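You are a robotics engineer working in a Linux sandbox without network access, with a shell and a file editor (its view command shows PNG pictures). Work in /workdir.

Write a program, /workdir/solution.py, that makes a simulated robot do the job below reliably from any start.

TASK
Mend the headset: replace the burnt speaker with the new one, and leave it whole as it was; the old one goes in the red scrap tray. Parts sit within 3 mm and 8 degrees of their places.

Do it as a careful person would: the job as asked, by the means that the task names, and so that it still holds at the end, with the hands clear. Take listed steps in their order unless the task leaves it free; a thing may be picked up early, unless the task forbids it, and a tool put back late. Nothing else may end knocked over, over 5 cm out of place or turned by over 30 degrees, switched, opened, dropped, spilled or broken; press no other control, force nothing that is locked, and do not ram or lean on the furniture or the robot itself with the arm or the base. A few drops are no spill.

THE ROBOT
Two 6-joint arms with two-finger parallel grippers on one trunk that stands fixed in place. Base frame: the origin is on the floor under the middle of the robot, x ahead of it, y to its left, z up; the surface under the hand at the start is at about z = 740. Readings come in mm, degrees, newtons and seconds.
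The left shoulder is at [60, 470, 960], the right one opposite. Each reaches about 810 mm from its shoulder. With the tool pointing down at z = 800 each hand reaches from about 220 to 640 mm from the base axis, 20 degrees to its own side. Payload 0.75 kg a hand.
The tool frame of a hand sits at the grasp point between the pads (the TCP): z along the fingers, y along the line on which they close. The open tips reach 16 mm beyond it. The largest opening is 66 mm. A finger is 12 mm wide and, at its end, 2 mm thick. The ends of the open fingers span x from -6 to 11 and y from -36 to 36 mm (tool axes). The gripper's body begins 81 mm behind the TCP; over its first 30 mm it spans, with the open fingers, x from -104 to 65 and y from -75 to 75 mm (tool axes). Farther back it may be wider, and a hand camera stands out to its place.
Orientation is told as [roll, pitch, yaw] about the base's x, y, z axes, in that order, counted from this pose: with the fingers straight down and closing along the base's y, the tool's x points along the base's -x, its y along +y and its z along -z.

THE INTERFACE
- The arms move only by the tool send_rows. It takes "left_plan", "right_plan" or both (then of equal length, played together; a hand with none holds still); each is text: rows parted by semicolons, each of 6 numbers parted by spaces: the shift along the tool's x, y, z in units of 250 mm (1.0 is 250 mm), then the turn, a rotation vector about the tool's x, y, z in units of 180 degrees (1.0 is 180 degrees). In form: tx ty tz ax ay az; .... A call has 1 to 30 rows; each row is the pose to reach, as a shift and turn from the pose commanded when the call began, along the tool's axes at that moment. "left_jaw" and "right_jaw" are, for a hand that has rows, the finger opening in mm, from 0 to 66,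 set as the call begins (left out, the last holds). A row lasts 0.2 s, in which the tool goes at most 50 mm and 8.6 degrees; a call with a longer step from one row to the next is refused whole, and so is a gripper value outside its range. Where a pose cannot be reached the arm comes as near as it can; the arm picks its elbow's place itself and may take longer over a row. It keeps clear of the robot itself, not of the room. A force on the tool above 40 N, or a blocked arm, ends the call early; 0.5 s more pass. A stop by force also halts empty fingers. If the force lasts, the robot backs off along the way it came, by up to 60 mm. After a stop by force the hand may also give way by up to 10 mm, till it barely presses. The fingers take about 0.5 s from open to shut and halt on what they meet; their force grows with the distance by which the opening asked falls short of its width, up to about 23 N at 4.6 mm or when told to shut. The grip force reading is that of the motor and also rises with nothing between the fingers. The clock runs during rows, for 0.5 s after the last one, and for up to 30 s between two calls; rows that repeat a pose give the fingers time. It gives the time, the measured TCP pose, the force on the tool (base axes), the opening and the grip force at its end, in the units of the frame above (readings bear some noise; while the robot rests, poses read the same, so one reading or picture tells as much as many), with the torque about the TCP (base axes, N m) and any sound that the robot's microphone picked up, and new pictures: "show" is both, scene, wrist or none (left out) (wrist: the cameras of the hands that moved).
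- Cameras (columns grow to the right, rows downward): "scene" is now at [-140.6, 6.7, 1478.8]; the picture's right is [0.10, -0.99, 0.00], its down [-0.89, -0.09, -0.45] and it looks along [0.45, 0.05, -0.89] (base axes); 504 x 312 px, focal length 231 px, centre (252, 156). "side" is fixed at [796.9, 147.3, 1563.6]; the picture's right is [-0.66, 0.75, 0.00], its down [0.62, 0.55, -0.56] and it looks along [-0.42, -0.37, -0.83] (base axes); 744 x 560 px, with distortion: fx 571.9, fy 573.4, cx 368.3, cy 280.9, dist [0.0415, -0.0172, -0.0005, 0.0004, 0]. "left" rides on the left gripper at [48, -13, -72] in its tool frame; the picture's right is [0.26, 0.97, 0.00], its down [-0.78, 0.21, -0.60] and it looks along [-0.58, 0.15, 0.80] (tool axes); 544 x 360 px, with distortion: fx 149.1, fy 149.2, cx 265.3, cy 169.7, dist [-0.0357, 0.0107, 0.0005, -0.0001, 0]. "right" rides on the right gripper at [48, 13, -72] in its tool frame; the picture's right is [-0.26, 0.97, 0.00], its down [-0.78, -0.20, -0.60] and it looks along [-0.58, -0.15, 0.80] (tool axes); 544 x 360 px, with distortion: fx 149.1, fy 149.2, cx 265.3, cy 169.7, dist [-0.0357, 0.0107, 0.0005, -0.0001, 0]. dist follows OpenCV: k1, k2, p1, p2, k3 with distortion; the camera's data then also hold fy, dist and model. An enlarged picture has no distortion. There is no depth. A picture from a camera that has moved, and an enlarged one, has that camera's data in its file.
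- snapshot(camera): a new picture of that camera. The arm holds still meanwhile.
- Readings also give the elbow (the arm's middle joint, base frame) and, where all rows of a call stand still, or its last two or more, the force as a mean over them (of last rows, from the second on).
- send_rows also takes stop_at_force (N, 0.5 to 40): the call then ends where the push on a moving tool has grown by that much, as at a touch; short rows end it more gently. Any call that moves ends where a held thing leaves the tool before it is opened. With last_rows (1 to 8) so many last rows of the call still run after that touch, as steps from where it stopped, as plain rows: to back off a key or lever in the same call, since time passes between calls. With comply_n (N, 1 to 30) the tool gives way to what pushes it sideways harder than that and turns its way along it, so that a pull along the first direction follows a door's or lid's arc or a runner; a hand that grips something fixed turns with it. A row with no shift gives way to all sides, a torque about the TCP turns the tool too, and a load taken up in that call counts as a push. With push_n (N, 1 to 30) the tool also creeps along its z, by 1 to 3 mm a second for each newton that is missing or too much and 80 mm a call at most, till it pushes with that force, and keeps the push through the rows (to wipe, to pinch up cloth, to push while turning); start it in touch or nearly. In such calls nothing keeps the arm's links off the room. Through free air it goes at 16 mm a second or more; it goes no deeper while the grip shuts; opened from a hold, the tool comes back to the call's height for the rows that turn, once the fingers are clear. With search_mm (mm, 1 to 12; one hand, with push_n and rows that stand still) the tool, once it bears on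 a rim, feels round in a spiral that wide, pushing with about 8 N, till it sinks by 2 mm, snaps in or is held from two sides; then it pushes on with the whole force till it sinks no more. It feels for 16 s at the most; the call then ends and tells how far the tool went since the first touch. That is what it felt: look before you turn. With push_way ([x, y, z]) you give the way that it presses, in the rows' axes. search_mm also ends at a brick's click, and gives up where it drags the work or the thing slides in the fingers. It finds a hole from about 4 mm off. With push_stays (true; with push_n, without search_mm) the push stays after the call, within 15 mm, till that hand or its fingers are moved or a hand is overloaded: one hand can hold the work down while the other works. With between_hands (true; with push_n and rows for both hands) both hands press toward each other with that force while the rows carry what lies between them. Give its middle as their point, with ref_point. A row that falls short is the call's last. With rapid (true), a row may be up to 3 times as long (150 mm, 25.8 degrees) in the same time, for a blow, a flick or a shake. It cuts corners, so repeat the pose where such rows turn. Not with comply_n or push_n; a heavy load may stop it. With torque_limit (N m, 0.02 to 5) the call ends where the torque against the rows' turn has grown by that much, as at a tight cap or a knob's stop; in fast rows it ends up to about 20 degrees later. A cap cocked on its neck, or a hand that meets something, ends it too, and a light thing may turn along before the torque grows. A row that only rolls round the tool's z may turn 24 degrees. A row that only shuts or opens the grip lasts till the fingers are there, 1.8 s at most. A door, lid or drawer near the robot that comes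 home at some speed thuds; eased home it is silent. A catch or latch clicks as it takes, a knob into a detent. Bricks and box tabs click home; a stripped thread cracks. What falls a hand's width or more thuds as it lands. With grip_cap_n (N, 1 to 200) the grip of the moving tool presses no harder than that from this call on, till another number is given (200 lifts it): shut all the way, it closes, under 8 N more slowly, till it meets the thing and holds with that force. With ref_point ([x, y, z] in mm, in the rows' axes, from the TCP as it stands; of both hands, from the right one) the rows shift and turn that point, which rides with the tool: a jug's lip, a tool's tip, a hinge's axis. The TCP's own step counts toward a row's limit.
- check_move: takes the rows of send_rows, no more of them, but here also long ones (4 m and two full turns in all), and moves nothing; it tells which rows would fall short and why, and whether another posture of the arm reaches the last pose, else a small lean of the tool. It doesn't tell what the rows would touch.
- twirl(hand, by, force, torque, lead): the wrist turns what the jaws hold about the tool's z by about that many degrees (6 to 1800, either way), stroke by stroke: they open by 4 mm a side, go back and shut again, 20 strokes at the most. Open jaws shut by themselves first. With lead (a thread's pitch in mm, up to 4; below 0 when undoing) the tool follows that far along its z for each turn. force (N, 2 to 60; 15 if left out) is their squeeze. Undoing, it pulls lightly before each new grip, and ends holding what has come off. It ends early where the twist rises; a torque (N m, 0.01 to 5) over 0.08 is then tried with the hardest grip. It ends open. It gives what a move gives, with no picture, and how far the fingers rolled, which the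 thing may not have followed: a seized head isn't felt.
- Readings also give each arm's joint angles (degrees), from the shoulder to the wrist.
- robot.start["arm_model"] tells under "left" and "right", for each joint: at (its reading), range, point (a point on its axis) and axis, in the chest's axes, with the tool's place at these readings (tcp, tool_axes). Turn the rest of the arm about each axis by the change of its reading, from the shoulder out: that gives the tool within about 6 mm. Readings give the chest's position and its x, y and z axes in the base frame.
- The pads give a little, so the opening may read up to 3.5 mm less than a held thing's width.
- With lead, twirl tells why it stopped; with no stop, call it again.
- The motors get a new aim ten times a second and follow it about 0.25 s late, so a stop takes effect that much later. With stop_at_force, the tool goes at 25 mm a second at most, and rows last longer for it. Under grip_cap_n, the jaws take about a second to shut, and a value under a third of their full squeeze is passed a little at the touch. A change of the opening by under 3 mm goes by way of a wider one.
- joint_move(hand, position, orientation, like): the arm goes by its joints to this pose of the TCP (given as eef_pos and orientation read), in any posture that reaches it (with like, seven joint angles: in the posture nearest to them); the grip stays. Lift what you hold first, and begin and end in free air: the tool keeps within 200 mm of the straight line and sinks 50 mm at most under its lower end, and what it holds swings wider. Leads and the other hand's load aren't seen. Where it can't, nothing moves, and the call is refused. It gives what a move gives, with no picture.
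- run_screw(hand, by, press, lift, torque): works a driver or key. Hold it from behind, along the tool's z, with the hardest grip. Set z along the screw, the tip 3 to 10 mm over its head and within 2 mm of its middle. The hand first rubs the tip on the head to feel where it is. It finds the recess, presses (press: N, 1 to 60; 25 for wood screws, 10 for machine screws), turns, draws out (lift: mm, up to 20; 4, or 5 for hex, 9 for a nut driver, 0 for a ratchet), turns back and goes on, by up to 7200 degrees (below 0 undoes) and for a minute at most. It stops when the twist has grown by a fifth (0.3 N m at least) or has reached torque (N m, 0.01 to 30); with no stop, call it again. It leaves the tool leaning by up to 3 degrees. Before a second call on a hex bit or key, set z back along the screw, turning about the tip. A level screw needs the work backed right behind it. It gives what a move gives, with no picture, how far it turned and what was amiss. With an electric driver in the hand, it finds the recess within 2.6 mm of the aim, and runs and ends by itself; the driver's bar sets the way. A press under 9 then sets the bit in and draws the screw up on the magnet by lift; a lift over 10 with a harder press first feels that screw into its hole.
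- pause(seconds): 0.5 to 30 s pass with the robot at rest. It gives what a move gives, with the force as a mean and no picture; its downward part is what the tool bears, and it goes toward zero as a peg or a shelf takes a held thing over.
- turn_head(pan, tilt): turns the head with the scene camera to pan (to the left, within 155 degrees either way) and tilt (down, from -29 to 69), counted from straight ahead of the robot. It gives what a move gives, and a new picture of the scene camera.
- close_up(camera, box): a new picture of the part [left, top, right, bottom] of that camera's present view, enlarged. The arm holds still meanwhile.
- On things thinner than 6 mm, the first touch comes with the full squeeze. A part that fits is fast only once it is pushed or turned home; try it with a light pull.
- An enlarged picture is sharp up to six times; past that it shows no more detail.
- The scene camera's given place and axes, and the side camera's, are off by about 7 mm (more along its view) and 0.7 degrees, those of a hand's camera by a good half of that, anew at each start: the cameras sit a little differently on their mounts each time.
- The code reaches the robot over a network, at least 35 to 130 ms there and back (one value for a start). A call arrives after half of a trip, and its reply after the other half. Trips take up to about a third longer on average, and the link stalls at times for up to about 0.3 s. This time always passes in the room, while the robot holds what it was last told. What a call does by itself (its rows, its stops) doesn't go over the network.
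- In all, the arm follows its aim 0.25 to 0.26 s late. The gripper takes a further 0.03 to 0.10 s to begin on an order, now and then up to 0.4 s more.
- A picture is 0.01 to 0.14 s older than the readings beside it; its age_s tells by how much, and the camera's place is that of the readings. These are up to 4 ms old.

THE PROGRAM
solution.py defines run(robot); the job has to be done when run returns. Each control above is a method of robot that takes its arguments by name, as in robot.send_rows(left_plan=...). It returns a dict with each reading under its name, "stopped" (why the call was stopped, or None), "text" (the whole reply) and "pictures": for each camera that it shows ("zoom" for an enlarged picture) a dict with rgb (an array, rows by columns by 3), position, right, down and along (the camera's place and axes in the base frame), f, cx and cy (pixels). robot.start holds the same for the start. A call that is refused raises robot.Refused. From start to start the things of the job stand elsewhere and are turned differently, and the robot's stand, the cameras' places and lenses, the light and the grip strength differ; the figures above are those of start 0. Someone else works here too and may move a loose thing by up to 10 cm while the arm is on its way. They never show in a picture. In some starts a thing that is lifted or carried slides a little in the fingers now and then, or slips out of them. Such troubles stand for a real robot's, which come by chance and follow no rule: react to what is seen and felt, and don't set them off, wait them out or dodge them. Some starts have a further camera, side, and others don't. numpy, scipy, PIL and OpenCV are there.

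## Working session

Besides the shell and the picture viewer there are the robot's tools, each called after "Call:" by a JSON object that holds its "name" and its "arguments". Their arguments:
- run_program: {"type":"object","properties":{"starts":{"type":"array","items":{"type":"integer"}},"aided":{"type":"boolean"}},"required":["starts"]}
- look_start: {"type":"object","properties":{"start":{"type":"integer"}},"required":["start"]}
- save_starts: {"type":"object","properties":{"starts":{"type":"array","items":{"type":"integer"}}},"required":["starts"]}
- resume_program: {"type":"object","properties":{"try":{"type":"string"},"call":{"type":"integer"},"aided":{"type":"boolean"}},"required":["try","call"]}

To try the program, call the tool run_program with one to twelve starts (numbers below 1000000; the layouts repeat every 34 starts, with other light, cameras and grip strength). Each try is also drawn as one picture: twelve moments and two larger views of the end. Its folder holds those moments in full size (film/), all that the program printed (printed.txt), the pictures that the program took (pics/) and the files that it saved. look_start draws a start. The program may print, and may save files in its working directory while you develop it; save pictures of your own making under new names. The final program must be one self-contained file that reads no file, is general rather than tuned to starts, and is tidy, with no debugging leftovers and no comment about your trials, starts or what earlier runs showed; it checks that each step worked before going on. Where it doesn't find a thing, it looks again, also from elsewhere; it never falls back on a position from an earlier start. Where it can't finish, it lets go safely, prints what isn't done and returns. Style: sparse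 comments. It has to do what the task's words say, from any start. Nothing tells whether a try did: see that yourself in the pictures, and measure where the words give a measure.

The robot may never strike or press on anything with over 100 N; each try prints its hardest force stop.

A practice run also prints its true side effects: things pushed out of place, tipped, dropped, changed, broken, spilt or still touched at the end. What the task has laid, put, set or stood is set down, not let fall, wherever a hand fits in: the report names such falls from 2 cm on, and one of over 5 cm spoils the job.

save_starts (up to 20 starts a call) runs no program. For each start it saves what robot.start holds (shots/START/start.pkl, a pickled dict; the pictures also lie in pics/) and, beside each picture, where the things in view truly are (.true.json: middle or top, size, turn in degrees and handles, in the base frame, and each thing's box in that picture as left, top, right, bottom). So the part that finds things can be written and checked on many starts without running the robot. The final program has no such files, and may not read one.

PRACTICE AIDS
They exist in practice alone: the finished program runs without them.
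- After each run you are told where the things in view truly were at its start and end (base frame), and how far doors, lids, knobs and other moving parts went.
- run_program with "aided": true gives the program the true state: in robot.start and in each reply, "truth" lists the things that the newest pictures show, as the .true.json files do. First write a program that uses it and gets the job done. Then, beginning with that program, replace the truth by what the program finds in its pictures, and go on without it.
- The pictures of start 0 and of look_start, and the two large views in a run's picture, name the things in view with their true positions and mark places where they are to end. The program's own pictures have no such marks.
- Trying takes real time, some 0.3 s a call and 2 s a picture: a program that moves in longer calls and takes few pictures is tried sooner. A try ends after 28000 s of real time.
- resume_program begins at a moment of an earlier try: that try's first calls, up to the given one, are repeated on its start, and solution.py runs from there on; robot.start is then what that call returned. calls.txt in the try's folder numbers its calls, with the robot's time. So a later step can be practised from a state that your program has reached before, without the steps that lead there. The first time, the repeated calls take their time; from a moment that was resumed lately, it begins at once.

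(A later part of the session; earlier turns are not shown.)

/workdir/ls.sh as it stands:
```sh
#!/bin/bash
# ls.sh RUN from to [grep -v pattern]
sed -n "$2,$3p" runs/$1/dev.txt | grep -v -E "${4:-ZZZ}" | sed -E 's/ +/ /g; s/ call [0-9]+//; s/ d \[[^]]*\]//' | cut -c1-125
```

```bash
cd /workdir && ./ls.sh 046_start18 123 250 "zoom" | cut -c1-150
```

```text
 81.6 === CARRY pin
 81.6 PICK ['pin']
 81.6 plan left cost 2.8 yaw -130 lean 20 turn 60 off [-0.0 -0.0 3.7] goal [134.4 56.3 763.3]
 90.1 l go [40.0 99.1 808.5] miss [0.8 -0.8 1.8] 
 91.3 l go [35.1 62.4 808.5] miss [-1.0 0.6 -1.5] 
 92.6 l go [27.7 22.2 808.5] miss [-0.3 0.7 -2.1] 
 95.1 grip 18 -> 17.9
 95.1 look #15 0.96 jump [0.1 -0.0 -0.4]
 95.1 fit PLATE [-0.1 -1.0 775.0] t[-0.1 -0.3] y0.0 q0.92
 95.1 fit PIN[1:2] [23.3 22.9 771.9] t[0.1 -0.5] y0.0 q1.00
 95.1 measure True [23.3 22.9 771.9] t[-0.1 -0.3] y0.0 TRUE [23 23 769] t0 y-90.0
 95.1 CLOSE_IN
 96.7 l go [26.7 22.7 795.9] miss [-0.2 0.1 -1.4] 
 96.7 fit PLATE [-0.0 -1.1 774.8] t[-0.1 -0.2] y0.1 q0.98
 96.7 fit PIN[1:2] [23.3 22.9 771.7] t[-0.0 -0.3] y0.1 q1.00
 96.7 measure True [23.3 22.9 771.7] t[-0.1 -0.2] y0.1 TRUE [23 23 769] t0 y-90.0
 98.0 l glide [-1.0 0.2 -4.9] miss [0.9 0.9 0.1] at [25.8 23.7 789.8] 
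 98.7 l glide [-2.5 -0.8 -5.1] miss [1.9 1.8 -0.3] at [25.2 24.7 784.4] 
 98.7 fit PLATE [-0.1 -0.8 774.6] t[-0.3 -0.1] y-0.0 q1.00
 98.7 fit PIN[1:2] [23.3 23.2 771.4] t[-0.4 -0.3] y-0.0 q1.00
 98.7 measure True [23.3 23.2 771.4] t[-0.3 -0.1] y-0.0 TRUE [23 23 769] t0 y-90.0
 100.0 l go [29.6 22.9 804.4] miss [-0.3 0.1 -0.3] 
 100.8 l go [26.8 23.1 795.4] miss [0.4 0.6 -0.3] 
 100.8 fit PLATE [-0.2 -0.9 774.6] t[-0.3 0.1] y0.1 q0.97
 100.8 fit PIN[1:2] [23.2 23.0 771.4] t[-0.2 -0.1] y0.1 q1.00
 100.8 measure True [23.2 23.0 771.4] t[-0.3 0.1] y0.1 TRUE [23 23 769] t0 y-90.0
 102.0 l glide [-1.5 -0.7 -5.3] miss [1.0 0.8 -0.5] at [25.8 23.8 788.8] 
 102.8 l glide [-2.6 -0.8 -4.5] miss [-0.1 -0.4 0.3] at [23.1 22.7 784.7] 
 102.8 fit PLATE [0.1 -0.8 774.6] t[-0.3 0.0] y-0.0 q1.00
 102.8 fit PIN[1:2] [23.5 23.2 771.4] t[-0.4 -0.3] y-0.0 q0.97
 102.8 measure True [23.5 23.2 771.4] t[-0.3 0.0] y-0.0 TRUE [23 23 769] t0 y-90.0
 104.0 l glide [0.0 -0.0 -3.1] miss [0.5 0.1 -0.3] at [22.9 22.9 781.1] 
 104.8 l glide [0.0 -0.0 -3.0] miss [0.1 -0.0 0.3] at [23.0 22.8 778.4] 
 105.6 l glide [0.0 -0.0 -3.2] miss [-0.0 -0.0 0.2] at [23.0 22.8 775.4] 
 105.6 lowered, short 0.2
 105.6 fit PLATE [0.1 -0.7 774.6] t[-0.3 -0.1] y-0.1 q1.00
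 105.6 fit PIN[1:2] [23.6 23.5 771.5] t[-0.5 -0.3] y-0.1 q1.00
 105.6 measure True [23.6 23.5 771.5] t[-0.3 -0.1] y-0.1 TRUE [23 23 769] t0 y-90.0
 108.6 grip 0 -> 7.4
 108.6 work 1 11
 109.5 l go [22.9 22.7 776.1] miss [-0.0 -0.1 -1.3] f-1.0 F[2 -3 -4]
 110.2 l go [22.9 22.7 776.6] miss [-0.2 -0.2 -0.7] f-2.3 F[2 -4 -5]
 111.0 l go [22.9 22.7 777.7] miss [0.1 -0.5 -0.7] f-3.0 F[3 -4 -5]
 111.8 l go [22.9 22.7 778.8] miss [0.1 -0.3 -0.9] f-3.7 F[2 -3 -6]
 112.5 l go [22.9 22.7 779.7] miss [0.1 -0.7 -0.6] f-4.6 F[3 -5 -5]
 113.3 l go [22.9 22.7 780.9] miss [-0.1 -0.8 -0.9] f-5.1 F[3 -5 -8]
 114.1 l go [22.9 22.7 781.8] miss [0.0 -0.6 -0.9] f-6.1 F[3 -4 -7]
 114.9 l go [22.9 22.7 782.8] miss [-0.0 -0.6 -0.1] f-6.9 F[3 -4 -8]
 115.7 l go [22.9 22.7 784.5] miss [-0.1 -0.2 -0.1] f-7.0 F[4 -5 -8]
 116.5 !! heard: pop
 116.5 l go [22.9 22.7 786.2] miss [1.2 -1.8 5.1] f-7.1 F[1 -2 -3]
 117.3 l go [22.9 22.7 791.3] miss [2.0 -2.2 3.6] f0.0 
 117.3 work -> True
 118.0 !! stopped (left hand): the held thing left the tool; the commanded pose is now the measured one 
 118.8 l go [24.9 20.5 799.9] miss [-0.0 0.8 -0.7] 
 118.8 raised Lost 
 120.4 grip 18 -> 18.2
 121.2 l go [25.0 20.0 835.0] miss [-0.0 0.0 0.1] 
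 122.8 grip 66 -> 66.2
 122.8 LOCATE ['pin']
 122.8 look #22 0.97 jump [-0.2 0.2 1.1]
 122.8 fit PIN [32.1 28.0 789.4] t[-10.4 -0.1] y-0.4 q0.44
 122.8 fit PIN [32.1 28.0 789.4] t[-10.4 -0.1] y-0.4 q0.44
 122.8 fit PIN [30.6 25.5 785.6] t[-12.6 4.2] y-0.4 q0.41
 122.8 fit PIN [23.3 12.0 758.7] t[-3.0 -4.9] y-0.4 q0.43
 122.8 search [-14 30 789]0.94 [-18 27 783]0.94 [25 -15 782]0.86 [27 -9 789]0.75
 122.8 fit PIN [-19.9 25.7 781.0] t[-8.6 11.2] y-0.7 q0.84
 122.8 fit PIN [-19.9 25.7 781.0] t[-8.5 11.1] y-0.4 q0.84
 122.8 fit PIN [-20.6 25.2 779.9] t[-7.8 10.6] y-0.4 q0.82
 122.8 fit PIN [-25.4 33.9 759.7] t[-1.3 1.6] y-0.4 q0.27
 122.8 fit PIN [24.1 -19.8 779.0] t[-11.0 5.6] y-0.9 q0.74
 122.8 fit PIN [25.1 -16.7 781.9] t[-8.5 4.6] y-0.4 q0.66
 122.8 fit PIN [24.1 -20.1 778.7] t[-11.6 4.2] y-0.4 q0.74
 122.8 PICK ['pin']
 122.8 plan left cost 0.9 yaw -99 lean 25 turn 30 off [0.0 -0.9 3.9] goal [134.4 56.3 763.3]
 127.9 l go [31.3 -18.1 815.6] miss [-0.3 1.4 -1.6] 
 130.5 grip 18 -> 18.2
 130.5 look #26 1.00 jump [-0.4 -0.4 -0.1]
 130.5 fit PIN [23.1 -22.5 775.6] t[-12.7 0.5] y-0.9 q0.76
 130.5 fit PIN [23.2 -17.0 780.3] t[-7.5 2.3] y-0.4 q0.65
 130.5 fit PIN [23.1 -22.6 775.5] t[-12.1 -0.1] y-0.4 q0.74
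 130.5 fit PIN [24.2 -25.3 762.1] t[-0.4 -4.6] y-0.4 q0.30
 130.5 measure True [23.2 -17.0 780.3] t[-7.5 2.3] y-0.4 TRUE [23 -23 771] t1 y-90.0
 130.5 CLOSE_IN
 132.5 l go [29.4 -18.6 813.8] miss [-1.0 -0.2 -0.4] 
 133.3 l go [26.6 -18.3 804.8] miss [0.7 1.3 -1.2] 
 133.3 fit PIN [23.2 -23.2 774.2] t[-12.3 -2.0] y-0.8 q0.76
 133.3 fit PIN [22.8 -17.6 778.8] t[-8.0 3.0] y-0.4 q0.65
 133.3 fit PIN [23.1 -22.7 774.5] t[-11.5 -1.2] y-0.4 q0.74
 133.3 measure True [22.8 -17.6 778.8] t[-8.0 3.0] y-0.4 TRUE [23 -23 771] t1 y-90.0
 134.8 l glide [-2.7 -2.1 -5.5] miss [-1.0 0.1 -0.4] at [23.3 -18.6 796.9] 
 135.6 l glide [-0.6 0.1 -4.6] miss [1.2 -0.9 0.7] at [23.9 -19.4 793.0] 
 135.6 fit PIN [23.1 -23.4 773.8] t[-10.5 -1.1] y-0.8 q0.70
 135.6 fit PIN [22.7 -17.6 778.0] t[-5.8 0.6] y-0.4 q0.57
 135.6 fit PIN [23.2 -23.4 773.7] t[-9.5 -2.6] y-0.4 q0.71
 135.6 measure True [22.7 -17.6 778.0] t[-5.8 0.6] y-0.4 TRUE [23 -23 771] t1 y-90.0
 137.1 l glide [0.0 -0.0 -3.5] miss [0.2 0.0 0.4] at [23.5 -18.9 789.3] 
 137.9 l glide [0.0 -0.0 -3.7] miss [-0.3 -0.0 0.7] at [23.2 -18.9 786.3] 
 138.7 l glide [0.0 -0.0 -2.2] miss [-0.2 -0.0 0.1] at [23.0 -18.9 784.2] 
 139.5 l glide [0.0 -0.0 -2.3] miss [0.1 -0.3 1.9] at [23.1 -19.2 783.8] 
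 140.3 l glide [-2.1 2.9 -1.9] miss [2.2 -3.0 1.5] at [23.3 -19.3 783.3] LOADED
 140.3 lowered, short 1.5
 140.3 fit PIN [23.1 -24.0 772.2] t[0.5 -0.4] y-0.4 q0.67
 140.3 fit PIN [23.9 -11.0 791.7] t[2.8 -6.7] y-0.4 q0.34
 140.3 fit PIN [23.1 -23.3 772.6] t[0.9 -0.4] y-0.4 q0.67
 140.3 measure False [22.7 -17.6 778.0] t[-5.8 0.6] y-0.4 TRUE [23 -23 771] t1 y-90.0
 143.3 grip 0 -> 0.0
 143.3 raised Lost 
 144.9 grip 18 -> 17.6
 146.6 l go [21.6 -20.3 835.0] miss [0.1 -0.2 0.7] 
 148.4 grip 66 -> 65.8
 148.4 LOCATE ['pin']
 148.4 look #31 0.92 jump [0.3 0.2 0.7]
 148.4 fit PIN [22.8 -19.7 780.4] t[-11.3 -0.0] y-0.4 q0.78
```

```bash
cd /workdir && ./ls.sh 046_start2 378 412 "zoom" | cut -c1-150; grep -n "left the tool" runs/04[3456]*/dev.txt | cut -c1-120
```

```text
 205.0 fit PLATE [0.8 -0.9 777.3] t[1.3 0.1] y-0.1 q0.99
 205.0 fit PIN[1:2] [-22.6 -23.6 773.5] t[1.3 0.1] y-0.1 q0.67
 205.0 measure True [-22.6 -23.6 773.5] t[1.3 0.1] y-0.1 TRUE [-23 -23 771] t1 y-90.0
 207.9 grip 0 -> 7.6
 207.9 work 1 11
 208.7 l go [-24.4 -25.2 777.7] miss [0.4 0.2 -1.0] f-1.0 F[2 -1 -4]
 209.4 l go [-24.4 -25.2 778.5] miss [0.3 0.5 -1.1] f-2.0 F[4 -3 -3]
 210.2 l go [-24.4 -25.2 779.2] miss [0.2 -0.2 0.1] f-3.1 F[-0 0 -4]
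 211.0 l go [-24.4 -25.2 781.1] miss [0.1 -0.3 -1.1] f-3.0 F[6 -8 -4]
 211.7 l go [-24.4 -25.2 781.8] miss [0.1 -0.2 -1.3] f-4.1 F[3 -3 -5]
 212.5 l go [-24.4 -25.2 782.3] miss [0.3 -0.1 -1.4] f-5.4 F[2 -2 -5]
 213.3 l go [-24.4 -25.2 782.7] miss [0.3 -0.3 -1.0] f-6.8 F[3 -4 -7]
 214.0 l go [-24.4 -25.2 783.5] miss [0.1 -0.3 0.2] f-7.8 F[0 -1 -7]
 214.8 l go [-24.4 -25.2 785.5] miss [0.1 -0.4 -1.0] f-7.6 F[3 -4 -7]
 215.6 l go [-24.4 -25.2 786.3] miss [0.2 -0.1 -1.3] f-8.6 F[6 -9 -7]
 216.3 l go [-24.4 -25.2 786.8] miss [1.8 -3.0 3.9] f-9.9 F[-4 2 -0]
 217.6 !! stopped (left hand): the held thing left the tool; the commanded pose is now the measured one 
 217.6 l go [-24.4 -25.2 792.5] miss [3.0 -3.9 8.7] f-6.0 F[-1 2 0]
 217.6 raised Lost 
 217.6 raised Lost 
 219.2 grip 18 -> 18.2
 220.8 l go [-21.5 -28.9 835.0] miss [0.6 0.3 -1.2] 
 222.5 grip 66 -> 65.8
 222.5 look #48 0.89 jump [-0.1 0.2 0.2]
 222.5 PICK ['pin']
 222.5 plan left cost 8.0 yaw -130 lean 15 turn 70 off [-1.9 -2.4 3.6] goal [132.7 176.0 766.1]
 224.4 l go [-19.2 -24.6 806.5] miss [-0.0 -0.3 0.8] 
 226.8 grip 18 -> 17.8
 226.8 look #49 0.91 jump [0.1 0.8 -0.7]
 226.8 fit PLATE [0.8 -0.2 777.0] t[1.0 0.1] y0.1 q0.98
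 226.8 fit PIN[1:2] [-23.2 -24.6 774.6] t[2.2 -0.5] y0.2 q0.86
 226.8 measure True [-23.2 -24.6 774.6] t[1.0 0.1] y0.1 TRUE [-23 -22 775] t2 y-98.0
 226.8 CLOSE_IN
 228.5 l go [-20.1 -25.5 807.6] miss [0.5 0.7 -2.1] 
runs/043_start5/dev.txt:65:  52.5    !! stopped (left hand): the held thing left the tool; the commanded pose is now the
runs/044_start11/dev.txt:183: 130.9    !! stopped (left hand): the held thing left the tool; the commanded pose is now t
runs/045_start27/dev.txt:875: 492.4   !! stopped (right hand): the held thing left the tool; the commanded pose is now t
runs/045_start27/dev.txt:919: 519.8   !! stopped (right hand): the held thing left the tool; the commanded pose is now t
runs/045_start8/dev.txt:1579: 845.2   !! stopped (right hand): the held thing left the tool; the commanded pose is now t
runs/046_start18/dev.txt:182: 118.0   !! stopped (left hand): the held thing left the tool; the commanded pose is now th
runs/046_start2/dev.txt:394: 217.6    !! stopped (left hand): the held thing left the tool; the commanded pose is now th
```

```bash
cd /workdir && ./ls.sh 046_start20 1054 1215 "zoom" | cut -c1-150
```

```text
 618.2 === CARRY plate
 618.2 PICK ['plate']
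 618.2 plan left cost 1.5 yaw -50 lean 16 turn -0 off [0.0 -0.0 1.0] goal [-0.6 -1.0 778.1]
 620.1 r go [-2.2 -4.8 850.0] miss [-0.2 -0.0 0.1] 
 622.2 r go [-90.7 -400.0 930.0] miss [0.7 0.2 5.2] 
 624.4 l go [46.5 110.2 860.0] miss [-1.1 -0.3 -1.2] 
 624.4 look #134 0.88 jump [1.3 0.5 0.5]
 626.5 l go [46.5 110.2 788.1] miss [0.6 -0.5 1.9] 
 627.9 grip 62 -> 62.4
 627.9 look #135 0.80 jump [-0.8 0.3 -0.3]
 627.9 fit PLATE [40.2 110.6 758.5] t[0.3 0.1] y-0.9 q0.87
 627.9 measure True [40.2 110.6 758.5] t[0.3 0.1] y-0.9 TRUE [41 111 757] t0 y-91.0
 627.9 CLOSE_IN
 631.0 l go [43.9 110.7 779.2] miss [0.4 0.4 0.4] 
 631.8 l glide [-2.4 -0.4 -6.4] miss [0.2 -0.1 -0.5] at [42.1 110.6 772.7] 
 632.6 l glide [-1.8 0.1 -4.5] miss [0.0 0.1 0.0] at [40.3 110.7 768.2] 
 633.4 l glide [0.0 -0.0 -2.9] miss [-0.3 0.3 0.6] at [40.0 111.0 765.9] 
 634.2 l glide [0.0 -0.0 -3.2] miss [-0.4 0.1 -0.4] at [39.6 111.1 762.3] 
 635.0 l glide [0.0 -0.0 -2.9] miss [0.1 0.0 -0.7] at [39.8 111.2 758.7] 
 635.0 lowered, short -0.7
 637.9 grip 0 -> 50.5
 639.6 l go [39.7 111.7 765.9] miss [0.6 -0.6 1.6] 
 639.6 INSERT
 640.5 l go [40.3 111.1 811.4] miss [0.2 -0.7 1.7] 
 641.8 l go [4.5 0.6 811.4] miss [-3.2 -0.7 -2.5] 
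 642.6 l go [4.5 0.6 811.0] miss [-0.5 -0.1 -1.3] 
 642.6 look #137 0.77 jump [1.0 -0.5 1.3]
 642.6 fit PLATE [5.7 -0.9 811.3] t[-0.2 -0.6] y-1.2 q0.81
 642.6 held [-1.2 -0.1 0.1] [5.7 -0.9 811.3] t[-0.2 -0.6] y-1.2 TRUE [7 -1 810] t1 y-91.0
 642.6 fit CRADLE [-1.5 -0.8 757.0] t[-0.0 -0.1] y-0.0 q0.98
 642.6 CLOSE_IN
 644.4 l go [2.0 0.7 802.7] miss [0.7 1.2 -2.4] 
 644.4 fit PLATE [2.2 2.4 798.6] t[0.5 0.3] y-1.0 q0.80
 644.4 held [-1.1 -0.1 -0.0] [2.2 2.4 798.6] t[0.5 0.3] y-1.0 TRUE [3 3 797] t1 y-91.0
 644.4 fit CRADLE [-1.5 -0.6 757.1] t[0.0 -0.1] y-0.0 q1.00
 645.7 l glide [-1.1 -2.7 -1.7] miss [-1.3 1.5 -1.3] at [-0.8 2.2 795.4] 
 646.6 l glide [-0.1 -1.7 -3.7] miss [-0.6 1.0 -0.6] at [-1.5 1.5 791.1] 
 646.6 fit PLATE [-1.2 0.4 791.5] t[0.9 0.6] y-1.5 q0.83
 646.6 held [-1.1 -0.1 -0.1] [-1.2 0.4 791.5] t[0.9 0.6] y-1.5 TRUE [0 1 790] t1 y-92.0
 646.6 fit CRADLE [-1.3 -0.7 757.1] t[-0.0 -0.1] y-0.0 q0.98
 648.1 l go [4.8 1.0 811.6] miss [-0.1 0.5 -1.2] 
 649.2 l go [2.3 0.7 802.6] miss [0.7 1.0 -1.8] 
 649.2 fit PLATE [3.3 0.9 800.5] t[0.3 -0.2] y-1.1 q0.78
 649.2 held [-1.1 -0.1 -0.0] [3.3 0.9 800.5] t[0.3 -0.2] y-1.1 TRUE [4 1 799] t0 y-91.0
 649.2 fit CRADLE [-1.5 -0.5 757.3] t[-0.0 -0.1] y0.0 q1.00
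 651.1 l glide [-2.2 -1.1 -3.4] miss [0.2 -0.2 1.1] at [0.6 0.5 797.8] 
 651.9 l glide [-1.6 0.0 -6.1] miss [-0.1 0.1 1.1] at [-1.0 0.6 792.8] 
 651.9 fit PLATE [-0.6 0.1 792.4] t[0.2 0.0] y-1.1 q0.82
 651.9 held [-1.1 -0.1 -0.1] [-0.6 0.1 792.4] t[0.2 0.0] y-1.1 TRUE [1 0 790] t0 y-91.0
 651.9 fit CRADLE [-1.4 -0.4 757.3] t[-0.0 -0.1] y-0.0 q0.98
 653.5 l glide [0.0 -0.0 -2.5] miss [0.1 -0.5 0.4] at [-1.1 0.4 789.8] 
 654.3 l glide [0.0 -0.0 -2.6] miss [0.2 0.1 -0.6] at [-1.0 0.5 786.6] 
 655.1 l glide [0.0 -0.0 -2.5] miss [0.2 0.1 1.9] at [-0.7 0.6 786.0] 
 656.0 l glide [0.0 -0.0 -2.3] miss [0.5 -0.5 1.7] at [-0.3 0.1 785.5] 
 656.0 lowered, short 6.3
 656.0 fit PLATE [0.4 -0.5 785.9] t[2.5 1.8] y-0.9 q0.86
 656.0 held [-0.9 -0.1 -0.2] [0.4 -0.5 785.9] t[2.5 1.8] y-0.9 TRUE [1 0 784] t3 y-91.0
 656.0 fit CRADLE [-1.1 -0.7 757.1] t[-0.0 -0.1] y-0.0 q1.00
 658.2 l go [-0.0 0.2 795.9] miss [0.0 0.5 -0.6] 
 659.0 l go [-0.0 0.2 815.9] miss [0.1 0.1 -0.9] 
 659.0 fit PLATE [0.6 -0.3 815.8] t[2.8 1.8] y-1.1 q0.84
 659.0 held [-1.0 -0.1 0.0] [0.6 -0.3 815.8] t[2.8 1.8] y-1.1 TRUE [2 0 814] t3 y-91.0
 659.0 fit CRADLE [-1.6 -0.7 757.3] t[-0.0 -0.1] y-0.0 q0.98
 659.0 CLOSE_IN
 660.7 l go [4.5 1.0 811.9] miss [0.3 0.0 -0.0] 
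 661.5 l go [1.9 0.9 802.9] miss [0.6 0.5 0.1] 
 661.5 fit PLATE [3.1 1.0 803.3] t[-0.1 -0.3] y-1.2 q0.79
 661.5 held [-0.9 -0.1 -0.1] [3.1 1.0 803.3] t[-0.1 -0.3] y-1.2 TRUE [4 1 801] t0 y-91.0
 661.5 fit CRADLE [-1.1 -0.6 757.3] t[-0.0 -0.1] y-0.0 q1.00
 663.0 l glide [-1.9 -0.9 -6.1] miss [-0.4 -0.4 -0.4] at [0.3 0.4 796.3] 
 663.8 l glide [-1.0 0.3 -4.6] miss [0.2 0.7 0.2] at [-0.5 1.4 791.9] 
 663.8 fit PLATE [-0.2 0.9 791.6] t[-0.0 0.0] y-1.0 q0.87
 663.8 held [-0.9 -0.1 -0.3] [-0.2 0.9 791.6] t[-0.0 0.0] y-1.0 TRUE [1 1 790] t0 y-91.0
 663.8 fit CRADLE [-1.2 -0.6 757.0] t[0.0 -0.1] y0.0 q1.00
 665.2 l go [5.0 0.9 811.4] miss [-0.2 0.1 -0.0] 
 666.1 l go [2.4 0.8 802.4] miss [0.4 0.4 0.3] 
 666.1 fit PLATE [3.3 0.3 802.9] t[0.1 -0.4] y-1.3 q0.82
 666.1 held [-0.9 -0.1 -0.2] [3.3 0.3 802.9] t[0.1 -0.4] y-1.3 TRUE [4 0 801] t0 y-91.0
 666.1 fit CRADLE [-1.3 -0.6 757.2] t[-0.1 -0.1] y0.0 q1.00
 667.6 l glide [-2.4 -0.2 -5.8] miss [0.1 0.4 -0.4] at [0.6 1.2 796.3] 
 668.4 l glide [-1.5 -0.5 -4.6] miss [-0.3 -0.5 0.0] at [-1.3 0.2 791.6] 
 668.4 fit PLATE [-1.1 -0.3 792.4] t[0.2 -0.3] y-1.4 q0.87
 668.4 held [-0.8 -0.1 -0.3] [-1.1 -0.3 792.4] t[0.2 -0.3] y-1.4 TRUE [0 0 790] t0 y-92.0
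 668.4 fit CRADLE [-1.2 -0.5 757.2] t[-0.0 -0.1] y-0.0 q1.00
 669.8 l go [5.0 1.0 811.5] miss [0.4 0.1 0.1] 
 670.6 l go [2.4 0.9 802.5] miss [0.1 0.0 -0.3] 
 670.6 fit PLATE [3.0 0.3 802.7] t[0.1 -0.3] y-1.4 q0.80
 670.6 held [-0.9 -0.1 -0.2] [3.0 0.3 802.7] t[0.1 -0.3] y-1.4 TRUE [4 0 801] t0 y-92.0
 670.6 fit CRADLE [-1.4 -0.6 757.3] t[-0.0 -0.1] y-0.0 q1.00
 672.1 l glide [-2.1 -0.2 -5.5] miss [0.1 0.1 0.2] at [0.6 0.8 797.0] 
 673.0 l glide [-1.6 -0.2 -5.2] miss [-0.0 0.3 -0.5] at [-1.0 1.0 791.3] 
 673.0 fit PLATE [-1.0 0.2 791.8] t[0.3 -0.3] y-1.3 q0.88
 673.0 held [-0.8 -0.1 -0.3] [-1.0 0.2 791.8] t[0.3 -0.3] y-1.3 TRUE [0 0 790] t0 y-91.0
 673.0 fit CRADLE [-1.4 -0.6 757.1] t[0.0 -0.1] y-0.0 q0.98
 674.3 l glide [0.0 -0.0 -2.5] miss [0.0 -0.0 0.2] at [-1.4 0.8 788.9] 
 675.1 l glide [0.0 -0.0 -2.5] miss [0.4 -0.2 0.5] at [-1.0 0.5 786.9] 
 676.0 l glide [0.0 -0.0 -2.7] miss [0.1 -0.0 1.7] at [-0.9 0.5 785.9] 
 676.8 l glide [-1.7 2.8 -2.3] miss [1.8 -3.2 1.0] at [-0.8 0.1 784.6] LOADED
 676.8 lowered, short 5.6
 676.8 fit PLATE [-0.4 -0.1 785.9] t[1.4 -1.5] y-1.3 q0.85
 676.8 held [-0.9 -0.0 -1.1] [-0.4 -0.1 785.9] t[1.4 -1.5] y-1.3 TRUE [0 0 784] t2 y-91.0
 676.8 fit CRADLE [-1.0 -0.4 756.8] t[-0.1 -0.1] y-0.0 q1.00
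 679.0 l go [-0.7 0.3 795.1] miss [-0.2 0.2 0.0] 
 679.9 l go [-0.7 0.3 815.1] miss [-0.5 -0.5 0.1] 
 679.9 fit PLATE [-0.8 -0.4 816.6] t[1.5 -1.7] y-1.3 q0.79
 679.9 held [-1.1 -0.0 -0.8] [-0.8 -0.4 816.6] t[1.5 -1.7] y-1.3 TRUE [0 0 815] t2 y-91.0
 679.9 fit CRADLE [-1.6 -0.7 757.2] t[-0.1 -0.1] y-0.0 q0.98
 679.9 CLOSE_IN
 681.5 l go [4.8 -0.4 810.9] miss [0.2 0.9 -0.4] 
 682.3 l go [2.2 -0.5 801.9] miss [0.5 -0.2 -0.1] 
 682.3 fit PLATE [2.9 -1.1 802.9] t[0.2 -0.1] y-1.4 q0.77
 682.3 held [-1.0 0.0 -0.8] [2.9 -1.1 802.9] t[0.2 -0.1] y-1.4 TRUE [4 -1 801] t0 y-92.0
 682.3 fit CRADLE [-1.3 -0.6 757.4] t[-0.0 -0.0] y-0.0 q1.00
 683.7 l glide [-1.6 0.1 -5.7] miss [-0.4 0.4 -0.2] at [0.4 -0.2 795.8] 
 684.5 l glide [-1.0 -0.4 -4.8] miss [0.0 0.3 0.0] at [-0.7 -0.3 791.1] 
 684.5 fit PLATE [-0.1 -0.6 792.3] t[0.2 0.1] y-1.5 q0.84
 684.5 held [-0.9 -0.0 -1.1] [-0.1 -0.6 792.3] t[0.2 0.1] y-1.5 TRUE [1 0 790] t0 y-92.0
 684.5 fit CRADLE [-1.2 -0.7 757.1] t[-0.1 -0.1] y-0.0 q1.00
 686.0 l glide [0.0 -0.0 -2.6] miss [-0.1 -0.1 0.4] at [-0.5 -0.4 788.8] 
 686.8 l glide [0.0 -0.0 -2.7] miss [0.1 -0.3 -0.1] at [-0.4 -0.7 786.0] 
 687.6 l glide [0.0 -0.0 -2.6] miss [0.1 0.2 1.6] at [-0.3 -0.5 785.0] 
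 688.4 l glide [0.0 -0.0 -2.3] miss [0.2 -0.1 2.2] at [-0.1 -0.6 784.9] 
 688.4 lowered, short 6.8
 688.4 fit PLATE [0.2 -1.2 786.5] t[0.4 0.2] y-1.4 q0.85
 688.4 held [-0.9 -0.0 -1.1] [0.2 -1.2 786.5] t[0.4 0.2] y-1.4 TRUE [1 -1 785] t0 y-92.0
 688.4 fit CRADLE [-1.1 -0.9 757.0] t[-0.1 -0.1] y0.0 q1.00
 690.6 l go [-0.1 -0.9 795.6] miss [0.0 -0.1 0.3] 
 691.4 l go [-0.1 -0.9 805.6] miss [-0.4 0.2 -0.1] 
 691.4 SET_DOWN
 691.4 raised Trouble the left arm cannot reach [ -61. -238. 776.]
 691.4 raised Trouble the left arm cannot reach [ -61. -238. 776.]
 691.4 LET GO
 693.0 l go [-0.4 -0.7 815.5] miss [-0.2 -0.0 0.6] 
 693.0 SET_DOWN
 693.0 raised Trouble the left arm cannot reach [ -61. -238. 776.]
 695.2 grip 60 -> 59.4
 696.1 l go [-0.3 -1.2 850.0] miss [-0.5 0.0 0.7] 
 698.1 l go [-85.1 460.0 930.0] miss [2.5 -0.7 6.7] 
END real 1452 s, calls 751
```

```bash
cd /workdir && for s in 2 3 8 11 12 16 20 24 27 31; do echo "## $s"; grep -n "SEATED\|fit GASKET\|fit CUP\|fit CRADLE\|CARRY" runs/046_start$s/dev.txt | awk '/CARRY gasket/{g++} g>=2{print} /CARRY plate/{if(g>=2)exit}' | grep -B3 SEATED | cut -c1-190 | sed 's/  */ /g'; done
```

```text
## 2
907: 512.9 fit GASKET [-1.2 1.7 778.8] t[0.4 -0.2] y-1.0 d [-0.5 0.5 -0.2] q0.86
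908: 512.9 fit CUP [-0.5 1.4 772.2] t[1.1 0.4] y-0.9 d [0.2 0.1 0.2] q0.80
909: 512.9 fit CRADLE [-1.3 -0.8 756.9] t[0.1 -0.1] y0.0 d [0.3 0.1 -0.5] q1.00
910: 512.9 SEATED True [-0.5 1.3 779.2] t[1.1 0.4] y-0.9 TRUE [0 1 776] t1 y-89.0 cup [-0.5 1.4 772.2] t[1.1 0.4] y-0.9 perch [0.7 2.2 15.3]
## 3
878: 507.8 fit GASKET [0.0 1.5 780.1] t[-5.8 -3.9] y-1.0 d [-0.3 0.0 1.0] q0.79
879: 507.8 fit CUP [-0.1 1.4 772.4] t[1.1 0.3] y-1.0 d [-0.4 -0.2 0.3] q0.84
880: 507.8 fit CRADLE [-1.1 -0.9 757.7] t[0.0 -0.2] y0.0 d [0.8 -2.1 -0.2] q0.97
881: 507.8 SEATED False [0.0 1.5 780.1] t[-5.8 -3.9] y-1.0 TRUE [1 2 778] t6 y-90.0 cup [-0.1 1.4 772.4] t[1.1 0.3] y-1.0 perch [0.9 2.4 14.7]
--
965: 546.4 fit GASKET [-0.6 1.6 778.5] t[-0.3 -0.5] y-1.0 d [-0.5 0.1 -0.4] q0.84
966: 546.4 fit CUP [-0.2 1.4 772.5] t[1.1 0.3] y-0.9 d [-0.1 -0.3 0.6] q0.85
967: 546.4 fit CRADLE [-1.2 -1.0 757.9] t[-0.0 -0.3] y0.0 d [-0.1 0.0 0.1] q0.97
968: 546.4 SEATED True [-0.1 1.2 779.5] t[1.1 0.3] y-0.9 TRUE [0 2 776] t1 y-88.0 cup [-0.2 1.4 772.5] t[1.1 0.3] y-0.9 perch [1.0 2.3 14.5]
## 8
995: 612.5 fit GASKET [-0.8 -1.6 778.4] t[0.2 0.3] y-1.2 d [-1.0 -0.8 -0.3] q0.82
996: 612.5 fit CUP [-0.3 -0.5 771.9] t[0.0 0.4] y-1.2 d [-0.4 0.3 0.2] q0.88
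997: 612.5 fit CRADLE [-1.8 -1.5 756.9] t[0.1 -0.2] y0.0 d [0.1 0.1 0.0] q0.98
998: 612.5 SEATED True [-0.3 -0.5 778.9] t[0.0 0.4] y-1.2 TRUE [1 1 776] t0 y-92.0 cup [-0.3 -0.5 771.9] t[0.0 0.4] y-1.2 perch [1.5 0.9 15.0]
## 11
1013: 607.8 fit GASKET [-1.1 -1.6 778.2] t[0.8 -0.5] y-1.1 d [0.3 -1.2 -0.4] q0.82
1014: 607.8 fit CUP [-1.1 -0.9 772.2] t[0.5 0.4] y-0.9 d [0.4 -0.6 0.6] q0.83
1015: 607.8 fit CRADLE [-1.8 -1.4 757.1] t[0.1 -0.2] y0.0 d [-0.0 0.1 0.2] q0.98
1016: 607.8 SEATED True [-1.0 -1.0 779.2] t[0.5 0.4] y-0.9 TRUE [1 0 776] t1 y-91.0 cup [-1.1 -0.9 772.2] t[0.5 0.4] y-0.9 perch [0.7 0.5 15.1]
## 12
990: 593.7 fit GASKET [-1.6 2.0 780.3] t[-5.8 -8.0] y-1.2 d [-1.4 0.8 1.9] q0.74
991: 593.7 fit CUP [-0.3 1.2 771.9] t[0.5 0.2] y-1.3 d [-0.1 -0.1 0.5] q0.80
992: 593.7 fit CRADLE [-1.2 -1.3 756.9] t[0.1 -0.1] y-0.0 d [0.8 -1.7 -0.6] q1.00
993: 593.7 SEATED False [-1.6 2.0 780.3] t[-5.8 -8.0] y-1.2 TRUE [0 3 778] t9 y-91.0 cup [-0.3 1.2 771.9] t[0.5 0.2] y-1.3 perch [0.9 2.5 15.1]
--
1051: 626.7 fit GASKET [-0.8 1.3 778.0] t[-0.3 -0.7] y-1.3 d [-0.4 0.1 -0.4] q0.81
1052: 626.7 fit CUP [-0.6 1.3 772.1] t[0.5 0.3] y-1.3 d [-0.2 0.1 0.6] q0.82
1053: 626.7 fit CRADLE [-1.5 -1.1 756.9] t[0.1 -0.1] y-0.0 d [-0.0 -0.0 -0.1] q1.00
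1054: 626.7 SEATED True [-0.5 1.3 779.1] t[0.5 0.3] y-1.3 TRUE [1 2 776] t0 y-89.0 cup [-0.6 1.3 772.1] t[0.5 0.3] y-1.3 perch [0.9 2.5 15.2]
## 16
984: 577.7 fit GASKET [-1.2 0.8 778.0] t[0.2 -0.8] y-1.2 d [-0.1 0.4 -0.4] q0.77
985: 577.7 fit CUP [-1.0 1.2 772.1] t[1.0 0.3] y-1.1 d [0.2 0.7 0.7] q0.82
986: 577.7 fit CRADLE [-1.5 -1.0 756.7] t[0.1 -0.1] y-0.0 d [0.7 -1.7 -0.7] q1.00
987: 577.7 SEATED True [-0.9 1.1 779.1] t[1.0 0.3] y-1.1 TRUE [0 1 776] t1 y-91.0 cup [-1.0 1.2 772.1] t[1.0 0.3] y-1.1 perch [0.6 2.2 15.4]
## 20
1050: 618.2 fit GASKET [-0.6 -1.3 777.7] t[0.8 -0.9] y-1.2 d [-0.2 -0.4 -0.8] q0.72
1051: 618.2 fit CUP [-0.5 -1.0 772.1] t[0.1 -0.2] y-1.2 d [-0.1 -0.1 0.5] q0.86
1052: 618.2 fit CRADLE [-1.7 -1.2 756.7] t[0.1 -0.3] y-0.0 d [-0.1 1.1 0.4] q0.91
1053: 618.2 SEATED True [-0.6 -1.0 779.1] t[0.1 -0.2] y-1.2 TRUE [1 1 775] t1 y-91.0 cup [-0.5 -1.0 772.1] t[0.1 -0.2] y-1.2 perch [1.2 0.2 15.4]
## 24
861: 534.0 fit GASKET [-0.7 1.7 778.9] t[0.3 -0.1] y-1.0 d [-0.4 0.6 -0.2] q0.84
862: 534.0 fit CUP [-0.0 1.4 772.5] t[1.2 0.3] y-1.0 d [0.4 0.2 0.4] q0.81
863: 534.0 fit CRADLE [-1.2 -0.8 757.5] t[-0.1 -0.2] y-0.0 d [0.0 0.1 -0.3] q1.00
864: 534.0 SEATED True [-0.0 1.3 779.5] t[1.2 0.3] y-1.0 TRUE [0 2 776] t1 y-92.0 cup [-0.0 1.4 772.5] t[1.2 0.3] y-1.0 perch [1.2 2.2 14.9]
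## 27
1030: 596.9 fit GASKET [-0.9 2.6 778.8] t[-0.0 0.7] y-1.4 d [-0.9 0.6 0.3] q0.85
1031: 596.9 fit CUP [-0.1 1.9 771.6] t[0.2 0.9] y-1.4 d [0.1 -0.1 0.1] q0.80
1032: 596.9 fit CRADLE [-1.5 -0.6 757.0] t[0.0 -0.1] y0.0 d [-0.2 -1.8 0.5] q1.00
1033: 596.9 SEATED True [-0.0 1.9 778.6] t[0.2 0.9] y-1.4 TRUE [1 2 776] t0 y-91.0 cup [-0.1 1.9 771.6] t[0.2 0.9] y-1.4 perch [1.4 2.5 14.6]
## 31
941: 587.8 fit GASKET [-1.0 1.3 780.0] t[-4.6 -5.4] y-0.5 d [-0.2 0.2 1.2] q0.80
942: 587.8 fit CUP [-0.9 1.2 772.3] t[1.0 0.3] y-0.6 d [-0.1 0.0 0.5] q0.81
943: 587.8 fit CRADLE [-1.4 -0.8 757.2] t[0.1 -0.2] y0.0 d [0.3 -2.1 -0.4] q0.91
944: 587.8 SEATED False [-1.0 1.3 780.0] t[-4.6 -5.4] y-0.5 TRUE [0 2 778] t6 y-89.0 cup [-0.9 1.2 772.3] t[1.0 0.3] y-0.6 perch [0.4 2.0 15.1]
--
1002: 621.9 fit GASKET [-1.2 1.6 778.3] t[0.1 -0.5] y-0.8 d [-0.4 0.5 -0.4] q0.78
1003: 621.9 fit CUP [-0.7 1.5 772.2] t[0.9 0.4] y-0.9 d [0.1 0.2 0.5] q0.82
1004: 621.9 fit CRADLE [-1.3 -0.7 757.1] t[0.1 -0.2] y0.0 d [-0.1 -0.2 -0.0] q0.98
1005: 621.9 SEATED True [-0.7 1.4 779.2] t[0.9 0.4] y-0.9 TRUE [0 2 776] t1 y-90.0 cup [-0.7 1.5 772.2] t[0.9 0.4] y-0.9 perch [0.5 2.2 15.2]
```

```bash
cd /workdir && ./ls.sh 045_start27 850 922 "zoom" | cut -c1-150; echo; ./ls.sh 044_start11 165 186 "zoom" | cut -c1-150
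```

```text
 472.6 PICK ['new speaker']
 472.6 plan right cost 2.8 yaw -20 lean 18 turn 70 off [-0.1 -0.0 2.2] goal [-0.5 -0.5 773.0]
 474.2 r go [-22.9 -248.5 785.8] miss [2.1 1.9 4.1] 
 475.6 r go [-89.8 -245.3 785.8] miss [3.0 2.1 4.7] 
 477.0 r go [-145.9 -251.3 785.8] miss [2.3 3.5 5.6] 
 477.9 r go [-145.9 -251.3 778.9] miss [1.2 1.3 1.4] 
 479.2 grip 51 -> 50.8
 479.2 look #97 1.00 jump [1.5 2.4 1.2]
 479.2 fit SPEAKER [-142.7 -256.3 748.3] t[0.0 -0.9] y-0.9 q0.94
 479.2 measure True [-142.7 -256.3 748.3] t[0.0 -0.9] y-0.9 TRUE [-142 -256 747] t0 y175.0
 479.2 CLOSE_IN
 480.5 r go [-143.3 -249.2 779.1] miss [-0.1 1.7 0.6] 
 481.3 r go [-143.0 -252.4 770.1] miss [1.3 1.6 1.2] 
 482.1 r glide [-1.1 -3.7 -7.2] miss [-0.7 -0.2 -0.2] at [-143.6 -254.7 763.9]
 482.9 r glide [0.8 -1.6 -4.8] miss [0.5 -0.1 0.1] at [-142.3 -256.4 759.1]
 483.7 r glide [-0.0 -0.0 -2.2] miss [-0.2 -0.3 -0.3] at [-142.5 -256.7 756.6]
 484.5 r glide [-0.0 -0.0 -2.1] miss [0.5 -0.2 0.3] at [-142.0 -257.0 754.8]
 485.2 r glide [-0.0 -0.0 -2.2] miss [-0.2 -0.2 0.3] at [-142.2 -257.2 752.9]
 486.0 r glide [-0.0 -0.0 -1.2] miss [-0.1 -0.4 -0.9] at [-142.3 -257.6 750.8]
 486.0 lowered, short 0.4
 488.6 grip 0 -> 38.9
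 490.2 r go [-142.3 -258.3 757.9] miss [2.1 3.8 4.3] 
 490.2 INSERT
 491.2 r go [-140.2 -254.5 817.3] miss [1.3 1.8 4.1] 
 492.4 !! stopped (right hand): the held thing left the tool; the commanded pose is now the measured one 
 492.4 r go [-51.9 -112.8 817.3] miss [-68.0 -109.7 8.2] 
 492.4 raised Lost 
 494.2 grip 51 -> 50.6
 495.8 r go [-121.0 -222.3 835.0] miss [-0.7 2.0 3.7] 
 497.3 grip 66 -> 65.4
 497.3 LOCATE ['new speaker']
 497.3 look #99 0.83 jump [0.4 -0.2 -1.2]
 497.3 fit SPEAKER [-129.2 -223.5 746.8] t[-5.7 3.2] y5.4 q0.21
 497.3 fit SPEAKER [-129.2 -223.5 746.8] t[-5.7 3.2] y5.4 q0.21
 497.3 fit SPEAKER [-124.4 -226.9 746.7] t[8.1 -20.5] y4.0 q0.14
 497.3 fit SPEAKER [-128.2 -224.2 752.9] t[2.2 -42.1] y4.4 q0.16
 497.3 search [-19 -305 757]0.83 [19 -270 758]0.55 [-134 -234 755]0.54 [-135 -234 750]0.54
 497.3 fit SPEAKER [-132.8 -234.6 751.9] t[-3.5 -27.2] y6.2 q0.57
 497.3 fit SPEAKER [-133.5 -234.7 747.5] t[-0.7 -10.4] y4.7 q0.81
 497.3 fit SPEAKER [-133.5 -234.7 747.5] t[-0.5 -10.9] y4.7 q0.80
 497.3 fit SPEAKER [-131.6 -234.2 752.6] t[-1.2 -37.9] y5.2 q0.46
 497.3 PICK ['new speaker']
 497.3 plan right cost 2.6 yaw -10 lean 26 turn 60 off [-0.4 0.0 2.1] goal [-0.5 -0.5 773.0]
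 501.2 r go [-134.6 -227.6 785.8] miss [1.0 0.2 -0.6] 
 502.1 r go [-134.6 -227.6 781.4] miss [0.8 0.1 -0.1] 
 504.0 grip 51 -> 50.8
 504.0 look #102 0.72 jump [-0.2 -0.2 -0.0]
 504.0 fit SPEAKER [-133.0 -234.1 748.8] t[-0.6 -11.8] y4.6 q0.91
 504.0 measure True [-133.0 -234.1 748.8] t[-0.6 -11.8] y4.6 TRUE [-133 -234 749] t11 y169.0
 504.0 CLOSE_IN
 505.3 r go [-134.1 -227.1 783.2] miss [1.1 1.5 3.0] 
 506.1 r go [-133.8 -230.2 774.2] miss [-0.0 0.5 -0.4] 
 506.9 r glide [0.2 -2.6 -5.6] miss [0.3 0.4 -0.2] at [-133.3 -232.0 768.1]
 507.7 r glide [-0.1 -2.2 -4.8] miss [-0.6 -0.5 -0.3] at [-134.1 -234.6 763.0]
 508.5 r glide [-0.0 -0.0 -2.4] miss [0.0 -0.2 -0.2] at [-134.0 -234.8 760.4]
 509.3 r glide [-0.0 -0.0 -2.4] miss [-0.0 0.1 0.6] at [-134.0 -234.7 758.6]
 510.1 r glide [-0.0 -0.0 -1.9] miss [0.1 -0.3 -0.9] at [-133.9 -235.0 755.8]
 510.9 r glide [-0.0 -0.0 -2.4] miss [0.2 -0.4 0.5] at [-133.8 -235.4 753.9]
 511.7 r glide [-0.0 -0.0 -1.5] miss [0.1 -0.1 -0.2] at [-133.7 -235.4 752.2]
 512.5 r glide [-0.0 -0.0 -1.3] miss [-0.3 -0.5 -0.2] at [-134.0 -236.0 750.7]
 512.5 lowered, short -0.2
 515.2 grip 0 -> 39.2
 516.8 r go [-134.6 -236.2 758.3] miss [-0.1 1.0 2.1] 
 516.8 INSERT
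 517.9 r go [-134.7 -235.2 817.3] miss [0.9 2.4 3.5] 
 519.8 !! stopped (right hand): the held thing left the tool; the commanded pose is now the measured one 
 519.8 r go [-50.7 -111.6 817.3] miss [-0.0 -1.8 -3.4] 
 521.4 r go [-2.1 2.1 817.3] miss [-0.3 -3.2 -6.0] 
 521.4 raised Lost 

 119.1 l glide [-3.2 -1.1 -8.9] miss [-0.5 -0.3 0.8] at [24.2 24.6 790.2]
 119.9 l glide [-0.7 -0.2 -5.8] miss [-0.2 0.3 -0.1] at [23.3 24.7 784.2]
 119.9 fit PLATE [-0.6 -1.1 774.5] t[0.2 -0.0] y0.0 q0.98
 119.9 fit PIN[1:2] [22.9 22.8 771.2] t[0.2 -0.0] y0.0 q1.00
 119.9 measure True [22.9 22.8 771.2] t[0.2 -0.0] y0.0 TRUE [23 23 769] t0 y-90.0
 120.9 l glide [-0.0 -0.0 -3.0] miss [-0.6 0.6 -1.1] at [22.7 25.3 780.1]
 121.7 l glide [-0.0 -0.0 -2.6] miss [-0.8 0.2 -3.8] at [21.9 25.5 773.7]
 121.7 lowered, short -1.2
 124.0 grip 0 -> 7.6
 124.0 work 1 20
 124.9 l go [24.0 24.9 775.0] miss [0.0 0.1 -1.6] f-1.0 F[6 -6 -4]
 125.7 l go [24.0 24.9 775.2] miss [-0.1 0.1 -0.6] f-2.6 F[1 -1 -4]
 126.4 l go [24.0 24.9 776.4] miss [-0.1 0.1 -1.5] f-3.2 F[3 -1 -5]
 127.2 l go [24.0 24.9 776.7] miss [0.1 -0.2 -1.1] f-4.7 F[1 -2 -5]
 128.0 l go [24.0 24.9 777.4] miss [-0.2 -0.3 -1.2] f-5.8 F[5 -6 -5]
 128.8 l go [24.0 24.9 778.0] miss [0.4 -0.4 -0.1] f-7.0 F[6 -6 -5]
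 129.6 l go [24.0 24.9 779.7] miss [1.0 -2.0 2.6] f-7.1 F[0 -0 -3]
 130.9 !! stopped (left hand): the held thing left the tool; the commanded pose is now the measured one 
 130.9 l go [24.0 24.9 784.2] miss [2.2 -1.3 4.6] f-4.5 F[1 1 -0]
 130.9 raised Lost 
 130.9 raised Lost 
```

```bash
cd /workdir && n=$(grep -n "CARRY new" runs/046_start27/dev.txt | cut -d: -f1); ./ls.sh 046_start27 $n $((n+48)) "zoom" | cut -c1-150; ls runs/046_start27 runs/045_start27; grep -n -i "slip\|slid\|left the" runs/045_start27/calls.txt | head
```

```text
 499.7 === CARRY new speaker
 499.7 PICK ['new speaker']
 499.7 plan right cost 2.7 yaw -20 lean 18 turn 70 off [-0.1 0.0 2.2] goal [-0.4 -0.6 773.0]
 501.8 r go [-26.1 -250.7 786.0] miss [1.9 1.5 3.7] 
 503.1 r go [-91.2 -246.4 786.0] miss [2.4 2.7 4.3] 
 504.6 r go [-146.3 -251.0 786.0] miss [1.9 3.5 5.5] 
 505.4 r go [-146.3 -251.0 779.2] miss [0.4 1.4 1.2] 
 506.8 grip 51 -> 51.0
 506.8 look #100 1.00 jump [1.3 0.9 0.6]
 506.8 fit SPEAKER [-142.0 -257.0 747.7] t[-0.0 -0.8] y-0.7 q0.95
 506.8 measure True [-142.0 -257.0 747.7] t[-0.0 -0.8] y-0.7 TRUE [-142 -256 747] t0 y175.0
 506.8 CLOSE_IN
 508.4 r go [-142.4 -249.9 778.4] miss [0.6 1.8 0.7] 
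 509.2 r go [-142.3 -253.1 769.4] miss [0.9 1.0 1.2] 
 510.1 r glide [-0.7 -3.1 -7.2] miss [-0.1 0.2 -0.2] at [-142.3 -254.9 763.2] 
 510.9 r glide [0.2 -2.0 -4.8] miss [0.4 0.2 -0.2] at [-141.7 -256.8 758.2] 
 511.7 r glide [0.0 0.0 -2.1] miss [-0.4 -0.7 -0.3] at [-142.0 -257.5 755.8] 
 512.5 r glide [0.0 0.0 -2.0] miss [-0.6 -1.3 -0.3] at [-142.6 -258.8 753.5] 
 513.3 r glide [0.0 0.0 -1.8] miss [0.3 0.0 0.3] at [-142.4 -258.8 752.0] 
 514.1 r glide [0.0 0.0 -2.2] miss [0.1 0.1 -0.2] at [-142.3 -258.7 749.6] 
 514.1 lowered, short -0.2
 516.6 grip 0 -> 38.7
 518.3 r go [-141.6 -257.9 757.3] miss [0.4 2.6 3.6] 
 518.3 INSERT
 520.0 r go [-141.2 -255.3 817.3] miss [1.6 3.0 3.8] 
 521.6 r go [-53.0 -113.1 817.3] miss [-1.3 -0.7 -2.5] 
 523.1 r go [-2.1 4.2 817.3] miss [-1.9 -1.7 -4.3] 
 523.9 r go [-2.1 4.2 803.7] miss [-1.2 -1.2 -2.9] 
 523.9 look #102 0.69 jump [-0.2 0.7 -3.0]
 523.9 fit SPEAKER [-3.8 3.3 796.1] t[-1.0 1.7] y68.9 q0.88
 523.9 held [0.8 -0.0 1.5] [-3.8 3.3 796.1] t[-1.0 1.7] y68.9 TRUE [-3 5 796] t2 y-115.0
 523.9 fit CUP [-0.6 -0.2 770.8] t[0.1 0.8] y-1.6 q0.73
 523.9 CLOSE_IN
 525.7 r go [-3.2 4.8 802.4] miss [-0.2 -1.1 -3.4] 
 526.5 r go [-1.9 2.7 793.4] miss [-1.7 -0.1 -1.8] 
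 526.5 fit SPEAKER [-3.5 2.0 789.3] t[-0.2 1.0] y68.8 q0.88
 526.5 held [0.7 -0.1 1.5] [-3.5 2.0 789.3] t[-0.2 1.0] y68.8 TRUE [-3 3 789] t1 y-115.0
 526.5 fit CUP [-0.1 -0.1 770.7] t[0.2 0.9] y-1.5 q0.70
 527.8 r glide [2.7 -0.9 -3.6] miss [-0.6 -2.0 -1.8] at [-1.2 -0.5 785.5] 
 528.6 r glide [1.3 0.8 -3.2] miss [-1.9 -2.0 -2.9] at [-1.9 -1.8 779.4] 
 528.6 fit SPEAKER [-1.7 -1.7 777.5] t[-0.9 1.3] y68.8 q0.88
 528.6 held [0.7 -0.0 1.6] [-1.7 -1.7 777.5] t[-0.9 1.3] y68.8 TRUE [-1 0 777] t1 y-115.0
 528.6 fit CUP [0.1 -0.0 770.5] t[0.4 0.7] y-1.5 q0.84
 530.0 r go [-2.6 4.9 802.2] miss [0.1 -1.2 -2.6] 
 530.9 r go [-1.3 2.7 793.2] miss [-1.1 0.1 -1.6] 
runs/045_start27:
calls.txt
dev.txt
film
film.png
moves.pkl
pics
printed.txt
solution.py
views.pkl

runs/046_start27:
calls.txt
dev.txt
film
film.png
moves.pkl
pics
printed.txt
solution.py
views.pkl
```

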